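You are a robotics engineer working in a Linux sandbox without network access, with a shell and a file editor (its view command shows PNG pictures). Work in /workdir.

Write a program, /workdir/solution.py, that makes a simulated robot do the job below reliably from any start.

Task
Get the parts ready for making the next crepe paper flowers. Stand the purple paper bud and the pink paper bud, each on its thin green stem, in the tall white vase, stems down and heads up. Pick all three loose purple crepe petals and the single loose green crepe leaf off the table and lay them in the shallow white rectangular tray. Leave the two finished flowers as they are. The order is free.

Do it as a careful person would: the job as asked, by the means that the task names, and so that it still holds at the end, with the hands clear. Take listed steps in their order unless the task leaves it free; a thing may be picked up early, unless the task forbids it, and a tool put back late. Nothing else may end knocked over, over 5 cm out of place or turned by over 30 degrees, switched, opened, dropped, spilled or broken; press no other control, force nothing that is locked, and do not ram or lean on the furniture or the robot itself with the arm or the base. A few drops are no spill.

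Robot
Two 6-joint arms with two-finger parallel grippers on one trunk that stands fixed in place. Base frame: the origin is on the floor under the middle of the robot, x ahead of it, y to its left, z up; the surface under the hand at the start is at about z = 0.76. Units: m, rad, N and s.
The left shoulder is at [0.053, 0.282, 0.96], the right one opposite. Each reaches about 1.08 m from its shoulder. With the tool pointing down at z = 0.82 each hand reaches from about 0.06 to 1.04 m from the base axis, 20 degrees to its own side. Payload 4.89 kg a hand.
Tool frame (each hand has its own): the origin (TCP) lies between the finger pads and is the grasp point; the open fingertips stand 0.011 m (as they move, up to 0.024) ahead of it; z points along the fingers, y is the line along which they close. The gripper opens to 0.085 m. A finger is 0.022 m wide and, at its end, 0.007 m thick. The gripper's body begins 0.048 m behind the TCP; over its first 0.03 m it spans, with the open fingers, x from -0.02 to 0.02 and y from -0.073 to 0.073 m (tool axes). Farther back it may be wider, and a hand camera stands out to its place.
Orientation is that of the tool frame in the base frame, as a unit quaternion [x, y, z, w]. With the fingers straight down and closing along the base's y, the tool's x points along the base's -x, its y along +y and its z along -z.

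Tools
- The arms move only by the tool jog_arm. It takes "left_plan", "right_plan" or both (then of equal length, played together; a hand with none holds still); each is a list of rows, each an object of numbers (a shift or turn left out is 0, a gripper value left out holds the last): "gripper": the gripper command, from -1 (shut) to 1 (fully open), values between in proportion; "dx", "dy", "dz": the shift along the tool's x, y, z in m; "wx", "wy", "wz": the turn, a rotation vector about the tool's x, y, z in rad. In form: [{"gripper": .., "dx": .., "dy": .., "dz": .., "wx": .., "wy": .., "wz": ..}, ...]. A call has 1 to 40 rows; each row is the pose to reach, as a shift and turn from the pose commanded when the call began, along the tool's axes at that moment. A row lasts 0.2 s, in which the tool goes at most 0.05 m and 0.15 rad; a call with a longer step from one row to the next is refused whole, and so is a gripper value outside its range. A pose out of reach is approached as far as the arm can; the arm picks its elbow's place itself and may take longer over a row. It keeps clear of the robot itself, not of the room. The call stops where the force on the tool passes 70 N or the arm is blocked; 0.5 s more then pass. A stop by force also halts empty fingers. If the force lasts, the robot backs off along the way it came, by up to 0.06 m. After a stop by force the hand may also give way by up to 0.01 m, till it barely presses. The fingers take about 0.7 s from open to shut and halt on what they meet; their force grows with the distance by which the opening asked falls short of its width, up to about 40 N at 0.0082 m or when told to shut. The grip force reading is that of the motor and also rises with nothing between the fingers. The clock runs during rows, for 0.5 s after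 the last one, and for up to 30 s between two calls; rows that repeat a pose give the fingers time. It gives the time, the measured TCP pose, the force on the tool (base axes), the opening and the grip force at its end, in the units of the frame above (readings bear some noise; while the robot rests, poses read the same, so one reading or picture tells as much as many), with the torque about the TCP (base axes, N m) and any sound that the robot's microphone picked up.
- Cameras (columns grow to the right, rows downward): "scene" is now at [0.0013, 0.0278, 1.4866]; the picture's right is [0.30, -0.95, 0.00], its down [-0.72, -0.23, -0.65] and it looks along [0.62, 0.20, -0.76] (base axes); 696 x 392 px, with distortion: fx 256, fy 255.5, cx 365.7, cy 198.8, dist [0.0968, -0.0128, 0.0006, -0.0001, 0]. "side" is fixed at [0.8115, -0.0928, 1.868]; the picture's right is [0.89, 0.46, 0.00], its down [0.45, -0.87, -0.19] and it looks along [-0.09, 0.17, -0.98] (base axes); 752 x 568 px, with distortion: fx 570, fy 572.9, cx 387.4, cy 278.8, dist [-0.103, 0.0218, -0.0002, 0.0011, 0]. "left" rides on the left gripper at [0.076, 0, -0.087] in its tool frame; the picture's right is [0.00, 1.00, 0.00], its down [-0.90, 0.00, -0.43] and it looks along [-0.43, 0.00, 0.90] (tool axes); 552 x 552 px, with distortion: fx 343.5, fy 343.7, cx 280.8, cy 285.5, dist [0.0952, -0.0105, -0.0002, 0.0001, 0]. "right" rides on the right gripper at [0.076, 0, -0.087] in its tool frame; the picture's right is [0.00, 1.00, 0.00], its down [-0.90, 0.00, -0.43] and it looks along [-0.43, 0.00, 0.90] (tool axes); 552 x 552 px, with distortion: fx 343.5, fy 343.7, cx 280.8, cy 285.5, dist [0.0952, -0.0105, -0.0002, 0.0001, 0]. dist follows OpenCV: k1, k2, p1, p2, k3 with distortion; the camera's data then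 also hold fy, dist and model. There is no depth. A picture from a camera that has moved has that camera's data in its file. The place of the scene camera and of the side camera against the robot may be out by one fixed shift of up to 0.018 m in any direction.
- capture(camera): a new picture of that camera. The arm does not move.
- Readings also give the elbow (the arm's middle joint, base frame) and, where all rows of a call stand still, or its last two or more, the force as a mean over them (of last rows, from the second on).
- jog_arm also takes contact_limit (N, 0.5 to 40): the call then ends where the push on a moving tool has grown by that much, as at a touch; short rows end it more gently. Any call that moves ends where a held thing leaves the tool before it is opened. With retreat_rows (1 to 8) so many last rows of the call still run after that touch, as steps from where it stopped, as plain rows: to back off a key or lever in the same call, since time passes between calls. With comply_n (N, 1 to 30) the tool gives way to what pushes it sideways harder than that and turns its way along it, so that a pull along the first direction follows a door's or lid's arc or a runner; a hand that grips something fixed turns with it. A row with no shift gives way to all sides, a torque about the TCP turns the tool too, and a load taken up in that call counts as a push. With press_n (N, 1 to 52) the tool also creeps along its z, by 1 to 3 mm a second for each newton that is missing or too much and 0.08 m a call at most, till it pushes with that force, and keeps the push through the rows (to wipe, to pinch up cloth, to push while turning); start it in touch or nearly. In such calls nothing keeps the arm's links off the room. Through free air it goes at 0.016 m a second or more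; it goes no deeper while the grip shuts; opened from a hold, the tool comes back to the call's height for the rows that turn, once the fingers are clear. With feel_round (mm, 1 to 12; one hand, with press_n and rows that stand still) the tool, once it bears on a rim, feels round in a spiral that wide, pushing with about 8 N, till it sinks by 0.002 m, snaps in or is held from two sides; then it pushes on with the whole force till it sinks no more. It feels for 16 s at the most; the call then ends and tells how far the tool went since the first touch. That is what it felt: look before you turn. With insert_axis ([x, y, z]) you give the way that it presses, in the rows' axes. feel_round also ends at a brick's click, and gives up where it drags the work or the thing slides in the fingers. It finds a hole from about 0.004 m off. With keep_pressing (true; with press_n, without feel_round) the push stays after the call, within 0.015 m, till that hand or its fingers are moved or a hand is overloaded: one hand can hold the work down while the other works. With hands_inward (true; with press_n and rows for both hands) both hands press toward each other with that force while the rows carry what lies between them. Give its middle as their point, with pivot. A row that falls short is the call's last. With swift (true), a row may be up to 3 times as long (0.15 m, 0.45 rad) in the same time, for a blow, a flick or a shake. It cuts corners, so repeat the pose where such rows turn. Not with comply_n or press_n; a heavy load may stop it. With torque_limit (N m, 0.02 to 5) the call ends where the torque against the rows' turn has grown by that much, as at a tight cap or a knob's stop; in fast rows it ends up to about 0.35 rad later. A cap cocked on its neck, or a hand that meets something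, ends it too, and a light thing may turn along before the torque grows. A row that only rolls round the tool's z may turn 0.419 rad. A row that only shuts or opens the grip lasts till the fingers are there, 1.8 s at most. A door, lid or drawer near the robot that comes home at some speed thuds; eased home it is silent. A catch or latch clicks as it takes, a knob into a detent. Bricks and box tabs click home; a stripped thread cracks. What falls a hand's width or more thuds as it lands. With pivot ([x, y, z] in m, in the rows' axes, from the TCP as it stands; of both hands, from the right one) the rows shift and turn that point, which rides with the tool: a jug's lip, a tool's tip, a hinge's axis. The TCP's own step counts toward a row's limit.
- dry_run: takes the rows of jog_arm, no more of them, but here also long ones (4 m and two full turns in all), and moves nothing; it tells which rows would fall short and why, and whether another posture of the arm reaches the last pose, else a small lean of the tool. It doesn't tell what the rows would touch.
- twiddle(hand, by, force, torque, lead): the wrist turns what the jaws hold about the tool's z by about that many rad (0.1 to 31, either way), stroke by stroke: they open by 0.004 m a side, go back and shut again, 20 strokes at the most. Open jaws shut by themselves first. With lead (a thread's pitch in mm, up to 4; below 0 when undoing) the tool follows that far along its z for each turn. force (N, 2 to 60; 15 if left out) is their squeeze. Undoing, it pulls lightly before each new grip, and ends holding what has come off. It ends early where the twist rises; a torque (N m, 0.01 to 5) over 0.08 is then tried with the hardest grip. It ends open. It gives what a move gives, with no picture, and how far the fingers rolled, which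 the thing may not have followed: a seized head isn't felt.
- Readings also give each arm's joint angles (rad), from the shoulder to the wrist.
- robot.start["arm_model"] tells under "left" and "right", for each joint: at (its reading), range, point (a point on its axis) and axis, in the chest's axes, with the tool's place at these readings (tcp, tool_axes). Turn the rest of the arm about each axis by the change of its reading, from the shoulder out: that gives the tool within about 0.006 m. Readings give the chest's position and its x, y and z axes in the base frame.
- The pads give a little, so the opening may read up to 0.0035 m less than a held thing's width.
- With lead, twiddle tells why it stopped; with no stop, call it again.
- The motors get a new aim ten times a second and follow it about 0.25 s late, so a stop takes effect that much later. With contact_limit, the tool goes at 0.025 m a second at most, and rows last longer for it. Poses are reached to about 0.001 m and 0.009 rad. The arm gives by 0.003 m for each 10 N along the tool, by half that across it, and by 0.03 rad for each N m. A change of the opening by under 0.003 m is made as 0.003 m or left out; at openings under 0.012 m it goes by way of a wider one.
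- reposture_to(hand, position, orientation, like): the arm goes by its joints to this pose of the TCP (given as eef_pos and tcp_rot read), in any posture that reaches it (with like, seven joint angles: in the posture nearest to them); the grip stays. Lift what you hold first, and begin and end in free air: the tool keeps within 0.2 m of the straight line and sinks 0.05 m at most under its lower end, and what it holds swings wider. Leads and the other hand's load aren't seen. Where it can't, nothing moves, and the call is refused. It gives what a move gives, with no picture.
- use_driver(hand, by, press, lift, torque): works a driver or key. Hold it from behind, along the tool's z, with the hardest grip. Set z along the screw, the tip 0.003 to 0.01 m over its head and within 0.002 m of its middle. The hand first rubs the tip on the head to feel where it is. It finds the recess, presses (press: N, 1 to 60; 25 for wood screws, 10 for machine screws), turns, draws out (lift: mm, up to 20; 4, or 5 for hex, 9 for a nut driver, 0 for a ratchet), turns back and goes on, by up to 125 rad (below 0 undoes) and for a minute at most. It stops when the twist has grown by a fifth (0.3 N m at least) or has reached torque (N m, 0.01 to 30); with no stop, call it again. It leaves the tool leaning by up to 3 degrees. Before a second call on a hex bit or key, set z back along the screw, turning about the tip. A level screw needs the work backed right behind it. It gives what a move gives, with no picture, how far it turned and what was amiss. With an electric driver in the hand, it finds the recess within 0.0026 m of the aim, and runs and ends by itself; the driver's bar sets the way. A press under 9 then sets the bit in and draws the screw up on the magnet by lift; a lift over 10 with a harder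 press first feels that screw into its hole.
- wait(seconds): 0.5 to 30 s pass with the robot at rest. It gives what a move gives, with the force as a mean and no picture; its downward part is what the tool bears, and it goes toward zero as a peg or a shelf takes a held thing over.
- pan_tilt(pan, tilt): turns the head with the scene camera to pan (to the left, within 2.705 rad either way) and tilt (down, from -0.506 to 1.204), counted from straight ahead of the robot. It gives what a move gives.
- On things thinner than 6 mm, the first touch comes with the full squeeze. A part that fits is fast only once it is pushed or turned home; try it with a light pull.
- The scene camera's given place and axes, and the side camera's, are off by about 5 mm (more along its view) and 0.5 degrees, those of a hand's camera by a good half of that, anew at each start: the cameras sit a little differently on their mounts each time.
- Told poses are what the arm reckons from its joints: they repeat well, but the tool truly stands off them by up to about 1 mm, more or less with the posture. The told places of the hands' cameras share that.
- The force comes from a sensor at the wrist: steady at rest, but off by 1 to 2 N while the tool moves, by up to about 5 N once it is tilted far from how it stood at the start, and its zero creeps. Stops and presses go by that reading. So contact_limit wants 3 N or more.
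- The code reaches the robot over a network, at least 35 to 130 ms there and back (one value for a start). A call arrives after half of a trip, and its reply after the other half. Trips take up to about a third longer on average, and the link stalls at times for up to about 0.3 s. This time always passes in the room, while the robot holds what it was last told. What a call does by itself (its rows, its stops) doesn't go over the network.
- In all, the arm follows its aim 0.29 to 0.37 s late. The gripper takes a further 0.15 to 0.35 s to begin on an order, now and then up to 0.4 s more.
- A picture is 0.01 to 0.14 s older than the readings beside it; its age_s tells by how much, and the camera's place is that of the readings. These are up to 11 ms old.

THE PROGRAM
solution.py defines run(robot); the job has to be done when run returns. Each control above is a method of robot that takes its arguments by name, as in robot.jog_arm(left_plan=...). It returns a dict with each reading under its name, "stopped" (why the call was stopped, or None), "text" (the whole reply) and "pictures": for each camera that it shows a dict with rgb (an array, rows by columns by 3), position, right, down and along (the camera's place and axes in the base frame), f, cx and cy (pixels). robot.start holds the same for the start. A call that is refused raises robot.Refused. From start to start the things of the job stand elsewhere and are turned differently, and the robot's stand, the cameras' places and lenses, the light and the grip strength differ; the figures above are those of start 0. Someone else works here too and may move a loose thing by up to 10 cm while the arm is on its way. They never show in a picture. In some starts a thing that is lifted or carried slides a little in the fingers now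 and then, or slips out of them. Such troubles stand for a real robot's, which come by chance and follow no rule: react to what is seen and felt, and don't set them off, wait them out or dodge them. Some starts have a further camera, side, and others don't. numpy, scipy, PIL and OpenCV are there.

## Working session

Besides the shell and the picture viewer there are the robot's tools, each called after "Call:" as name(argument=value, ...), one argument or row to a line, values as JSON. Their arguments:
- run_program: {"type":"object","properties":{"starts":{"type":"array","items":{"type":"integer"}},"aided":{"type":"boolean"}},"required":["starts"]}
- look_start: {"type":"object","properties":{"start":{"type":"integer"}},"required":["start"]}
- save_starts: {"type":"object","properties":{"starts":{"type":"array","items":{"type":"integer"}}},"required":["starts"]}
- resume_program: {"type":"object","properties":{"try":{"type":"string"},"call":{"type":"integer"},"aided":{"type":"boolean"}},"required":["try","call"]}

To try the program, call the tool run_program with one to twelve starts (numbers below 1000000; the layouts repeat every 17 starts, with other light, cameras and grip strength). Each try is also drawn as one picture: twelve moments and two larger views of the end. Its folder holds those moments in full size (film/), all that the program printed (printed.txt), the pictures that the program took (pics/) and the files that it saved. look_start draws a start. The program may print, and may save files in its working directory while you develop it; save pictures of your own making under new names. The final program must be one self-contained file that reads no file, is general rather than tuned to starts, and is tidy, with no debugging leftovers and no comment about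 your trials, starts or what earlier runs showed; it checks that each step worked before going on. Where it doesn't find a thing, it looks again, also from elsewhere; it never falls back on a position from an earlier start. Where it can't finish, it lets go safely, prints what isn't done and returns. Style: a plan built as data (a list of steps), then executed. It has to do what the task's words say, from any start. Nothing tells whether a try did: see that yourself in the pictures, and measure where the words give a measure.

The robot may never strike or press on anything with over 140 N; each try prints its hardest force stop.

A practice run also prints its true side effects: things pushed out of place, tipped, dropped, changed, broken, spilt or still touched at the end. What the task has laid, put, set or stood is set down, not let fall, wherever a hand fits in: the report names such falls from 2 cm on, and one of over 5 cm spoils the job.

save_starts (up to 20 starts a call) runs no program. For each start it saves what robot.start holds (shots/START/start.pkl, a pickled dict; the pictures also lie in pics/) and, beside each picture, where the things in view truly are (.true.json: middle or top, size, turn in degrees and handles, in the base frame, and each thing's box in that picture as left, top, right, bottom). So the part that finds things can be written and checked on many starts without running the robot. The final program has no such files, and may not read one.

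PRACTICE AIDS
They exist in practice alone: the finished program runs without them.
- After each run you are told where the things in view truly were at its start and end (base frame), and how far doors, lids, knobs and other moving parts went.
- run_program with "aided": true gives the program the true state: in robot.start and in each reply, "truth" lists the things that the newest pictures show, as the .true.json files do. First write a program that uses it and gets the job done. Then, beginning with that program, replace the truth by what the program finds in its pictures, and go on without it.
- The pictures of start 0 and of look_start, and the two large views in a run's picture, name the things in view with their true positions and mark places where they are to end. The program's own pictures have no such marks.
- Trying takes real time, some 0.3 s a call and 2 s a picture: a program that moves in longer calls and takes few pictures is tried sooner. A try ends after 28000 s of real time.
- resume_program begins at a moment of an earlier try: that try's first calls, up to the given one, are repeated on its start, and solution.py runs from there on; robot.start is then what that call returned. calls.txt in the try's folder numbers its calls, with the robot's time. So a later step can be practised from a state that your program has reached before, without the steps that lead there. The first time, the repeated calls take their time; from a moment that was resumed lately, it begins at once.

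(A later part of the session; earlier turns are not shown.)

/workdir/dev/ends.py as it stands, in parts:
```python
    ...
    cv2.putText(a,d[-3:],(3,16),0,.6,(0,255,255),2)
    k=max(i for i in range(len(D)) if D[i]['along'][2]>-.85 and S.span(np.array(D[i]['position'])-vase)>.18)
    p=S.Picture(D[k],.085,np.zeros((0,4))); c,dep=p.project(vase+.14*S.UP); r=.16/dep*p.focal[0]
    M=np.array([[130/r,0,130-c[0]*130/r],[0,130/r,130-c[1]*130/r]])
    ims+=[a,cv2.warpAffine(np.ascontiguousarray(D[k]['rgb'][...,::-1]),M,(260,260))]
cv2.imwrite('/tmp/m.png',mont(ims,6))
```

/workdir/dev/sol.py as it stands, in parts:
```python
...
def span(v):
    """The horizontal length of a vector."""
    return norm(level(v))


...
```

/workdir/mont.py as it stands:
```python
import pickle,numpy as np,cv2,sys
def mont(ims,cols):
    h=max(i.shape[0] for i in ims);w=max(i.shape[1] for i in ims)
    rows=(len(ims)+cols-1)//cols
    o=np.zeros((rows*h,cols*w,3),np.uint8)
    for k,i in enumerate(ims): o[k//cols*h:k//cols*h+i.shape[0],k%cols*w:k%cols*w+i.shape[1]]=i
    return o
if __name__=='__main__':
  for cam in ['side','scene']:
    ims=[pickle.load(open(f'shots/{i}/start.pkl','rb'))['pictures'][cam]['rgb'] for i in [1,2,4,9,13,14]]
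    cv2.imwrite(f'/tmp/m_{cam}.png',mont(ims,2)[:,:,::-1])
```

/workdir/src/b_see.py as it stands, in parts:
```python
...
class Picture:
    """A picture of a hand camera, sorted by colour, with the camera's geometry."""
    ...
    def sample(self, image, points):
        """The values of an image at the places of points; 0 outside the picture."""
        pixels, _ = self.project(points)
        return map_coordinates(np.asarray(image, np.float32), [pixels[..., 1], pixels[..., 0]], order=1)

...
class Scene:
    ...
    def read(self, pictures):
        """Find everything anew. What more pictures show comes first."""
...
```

View /tmp/m.png

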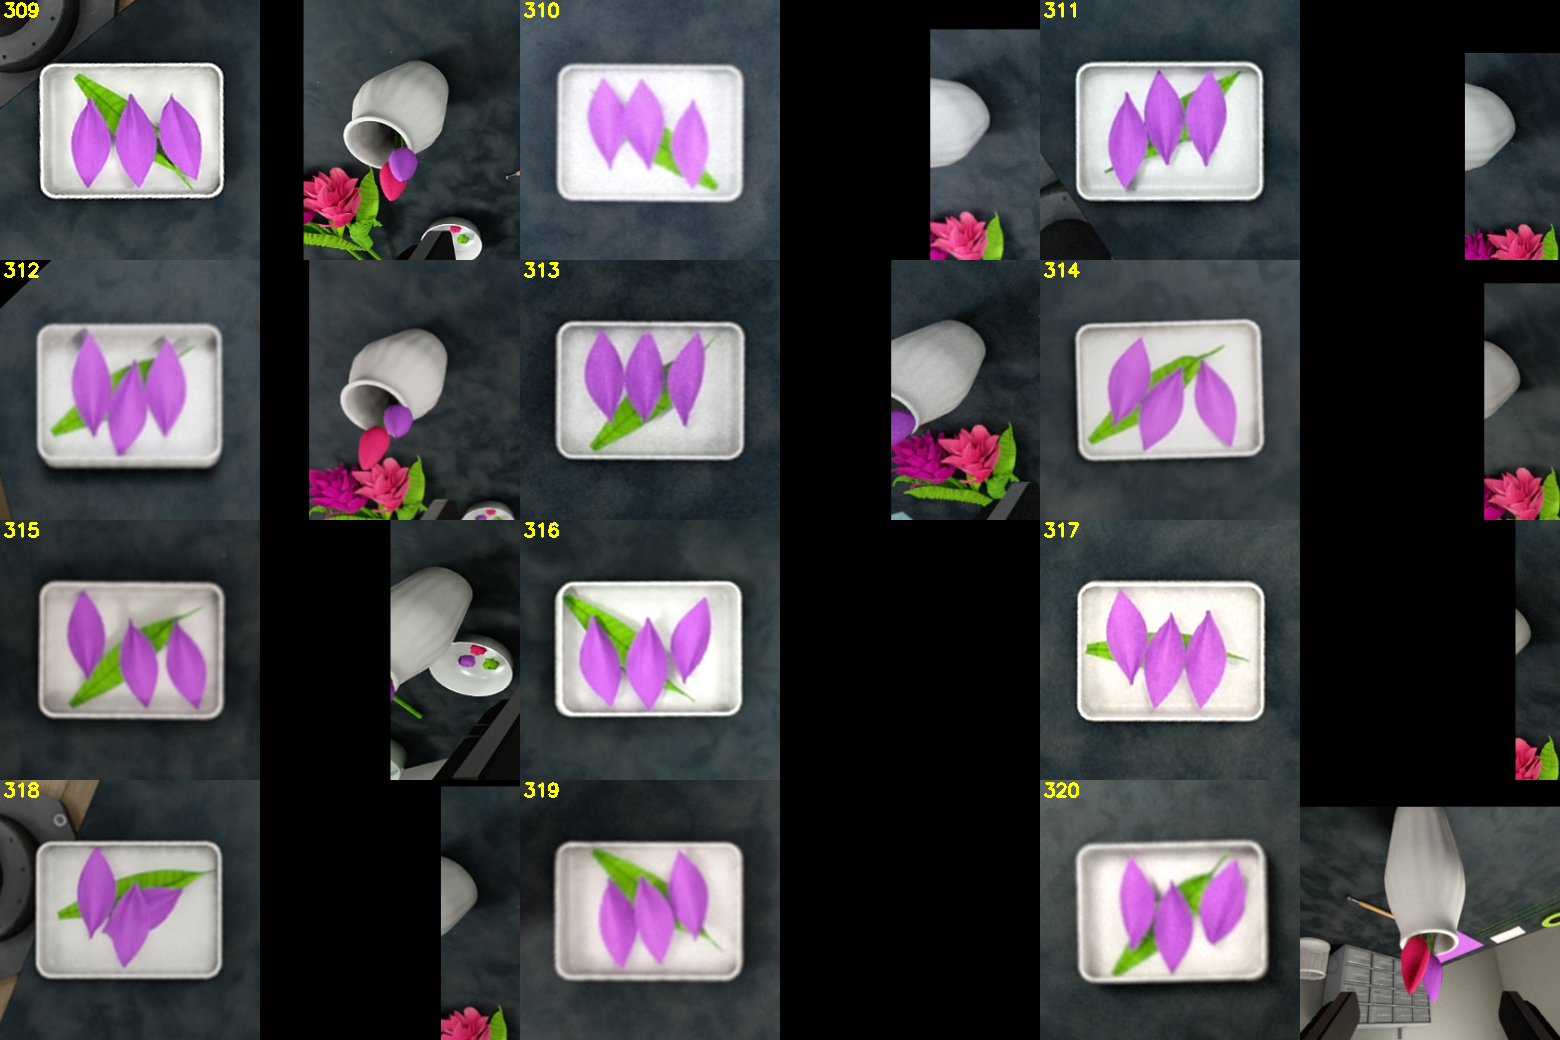

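View /workdir/runs/030_start313/film.png

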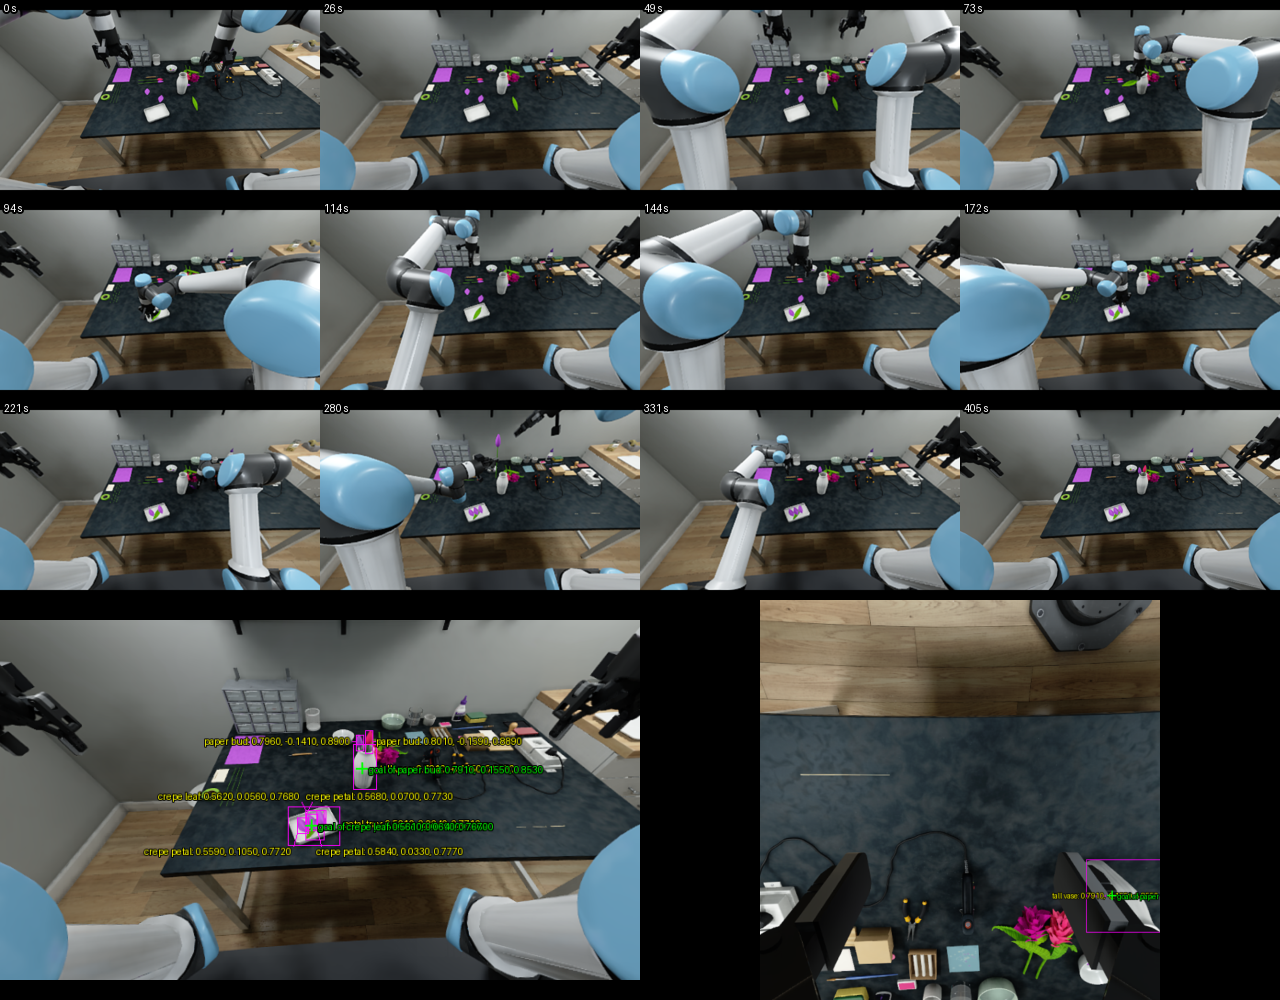

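```bash
cd /workdir && python - <<'E'
import re
s=open('dev/ends.py').read()
s=s.replace("""    k=max(i for i in range(len(D)) if D[i]['along'][2]>-.85 and S.span(np.array(D[i]['position'])-vase)>.18)
""","""    def ok(i):
        p=S.Picture(D[i],.085,np.zeros((0,4))); return p.sample(p.seen,vase+np.outer([.17,.25],S.UP)).min()>.5
    k=max(range(len(D)-6,len(D)),key=lambda i:ok(i)*10+min(S.span(np.array(D[i]['position'])-vase),.4))
""").replace("vase+.14*S.UP); r=.16","vase+.18*S.UP); r=.12").replace("ims+=[a,cv2","ims+=[a,cv2")
open('dev/ends.py','w').write(s)
E
python dev/ends.py 030; cat runs/030*/printed.txt | sort | uniq -c; head -12 runs/030_start318/calls.txt; grep -ihE 'thud|sound|left the|slip' runs/030*/calls.txt | head
```

```text
     12 The petals and the leaf lie in the tray, and both buds stand in the vase.
1 1.7 s jog_arm
2 1.8 s capture
3 3.6 s jog_arm
4 3.7 s capture
5 5.6 s jog_arm
6 5.7 s capture
7 7.8 s jog_arm
8 7.9 s capture
9 12.1 s jog_arm
10 14.7 s jog_arm
11 14.8 s capture
12 20.2 s jog_arm
```

View /tmp/m.png

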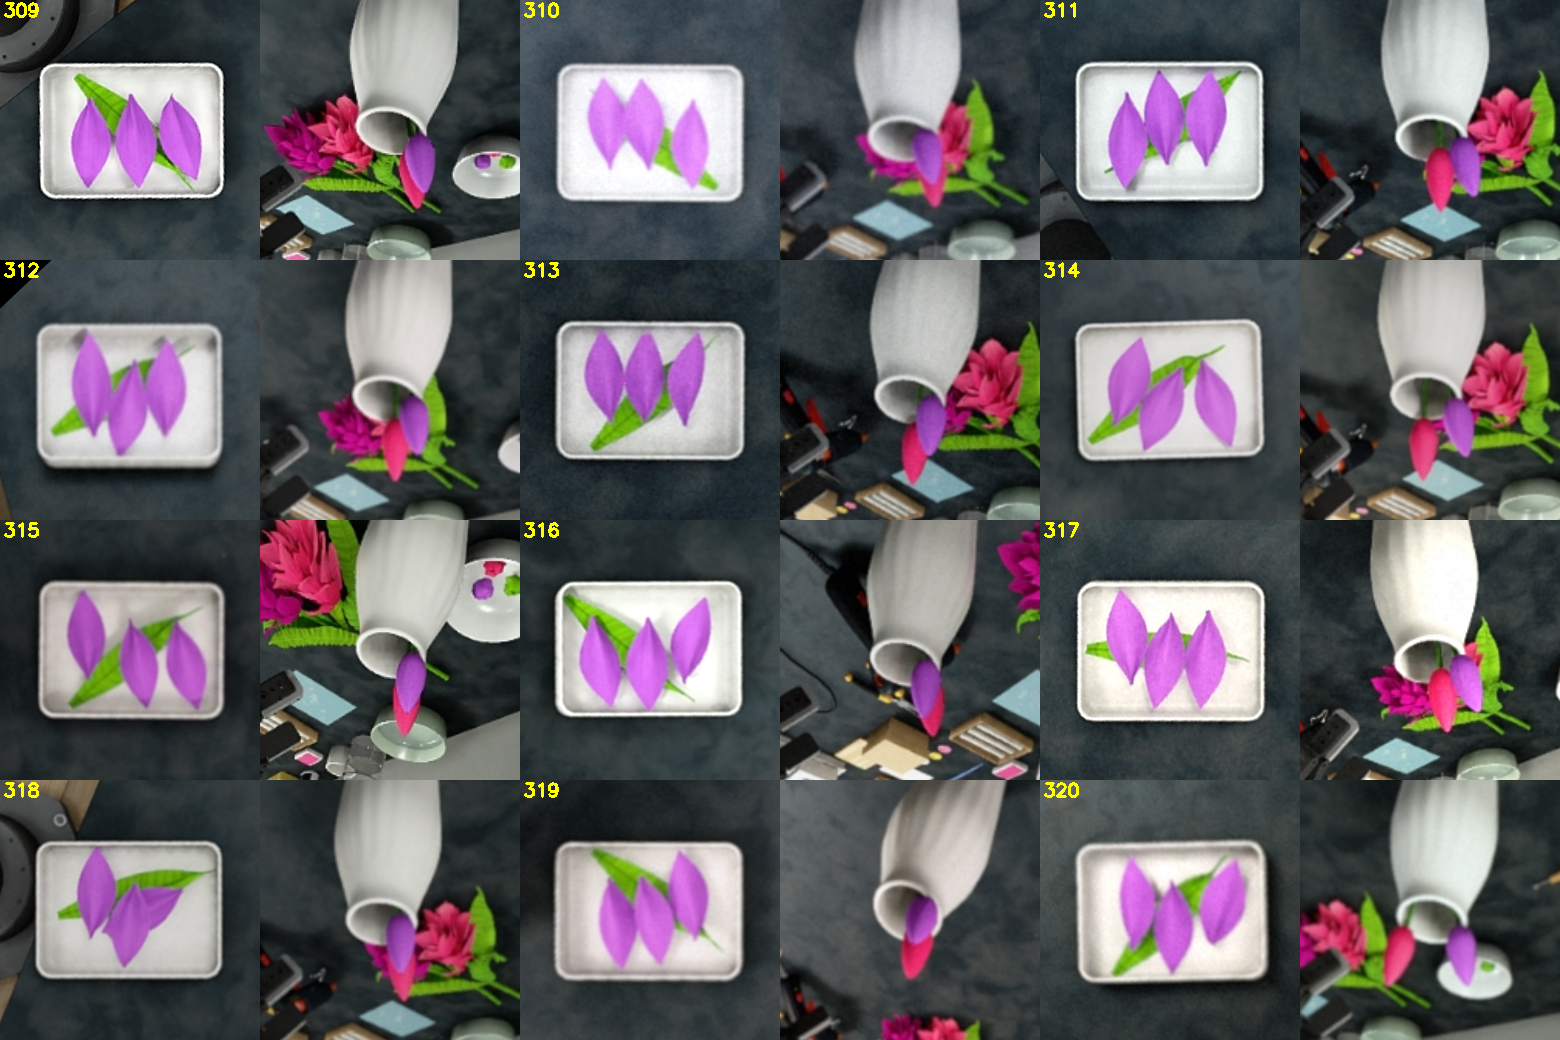

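```bash
cd /workdir && cat > dev/seq.py <<'E'
import sys,glob,os,cv2; sys.path[:0]=['/workdir']
from mont import mont
d,a,b,cols,sc=sys.argv[1],int(sys.argv[2]),int(sys.argv[3]),int(sys.argv[4]),float(sys.argv[5])
fs=sorted((f for f in glob.glob(d+'/pics/*.png') if a<=int(os.path.basename(f).split('_')[0])<=b),key=lambda f:int(os.path.basename(f).split('_')[0]))
ims=[]
for f in fs:
    i=cv2.resize(cv2.imread(f),None,fx=sc,fy=sc,interpolation=cv2.INTER_AREA); cv2.putText(i,os.path.basename(f)[:-4],(3,14),0,.5,(0,255,255),1); ims.append(i)
cv2.imwrite(sys.argv[6] if len(sys.argv)>6 else '/tmp/m.png',mont(ims,cols))
E
ls runs/030_start318/pics | grep png | tr '\n' ' '; echo; ls runs/030_start314/pics | grep png | tr '\n' ' '; python dev/seq.py runs/030_start318 28 135 7 0.4 /tmp/m.png;  python dev/seq.py runs/030_start314 28 170 7 0.4 /tmp/m2.png
```

```text
000_left.png 000_right.png 000_scene.png 000_side.png 002_left.png 004_right.png 007_left.png 009_right.png 013_left.png 017_left.png 021_right.png 025_right.png 027_left.png 030_right.png 032_left.png 034_right.png 038_right.png 042_right.png 049_right.png 054_right.png 059_right.png 062_right.png 069_right.png 073_left.png 076_left.png 083_left.png 087_left.png 089_left.png 096_left.png 100_right.png 104_right.png 111_right.png 115_right.png 118_right.png 125_right.png 128_right.png 132_right.png 140_right.png 143_right.png 150_right.png 155_right.png 157_right.png 164_right.png 167_left.png 170_left.png 180_right.png 190_right.png 193_left.png 197_left.png 203_left.png 204_right.png 209_left.png 211_left.png 221_right.png 232_right.png 235_left.png 239_left.png 245_left.png 246_right.png 248_left.png 251_right.png 254_left.png 256_right.png 
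000_left.png 000_right.png 000_scene.png 000_side.png 002_left.png 004_right.png 007_left.png 009_right.png 013_left.png 017_left.png 021_right.png 025_right.png 027_left.png 030_right.png 032_left.png 035_right.png 039_right.png 042_right.png 050_right.png 055_right.png 060_right.png 064_right.png 069_right.png 074_right.png 078_right.png 083_right.png 085_right.png 092_right.png 096_left.png 099_left.png 106_left.png 110_left.png 114_left.png 116_left.png 123_left.png 127_right.png 131_right.png 139_right.png 142_right.png 149_right.png 153_right.png 156_right.png 162_right.png 167_left.png 169_left.png 176_left.png 182_left.png 184_left.png 191_left.png 193_left.png 195_left.png 205_right.png 217_right.png 220_left.png 223_left.png 230_left.png 231_right.png 235_left.png 237_left.png 247_right.png 258_right.png 261_left.png 265_left.png 271_left.png 272_right.png 274_left.png 278_right.png 280_left.png 282_right.png 
```

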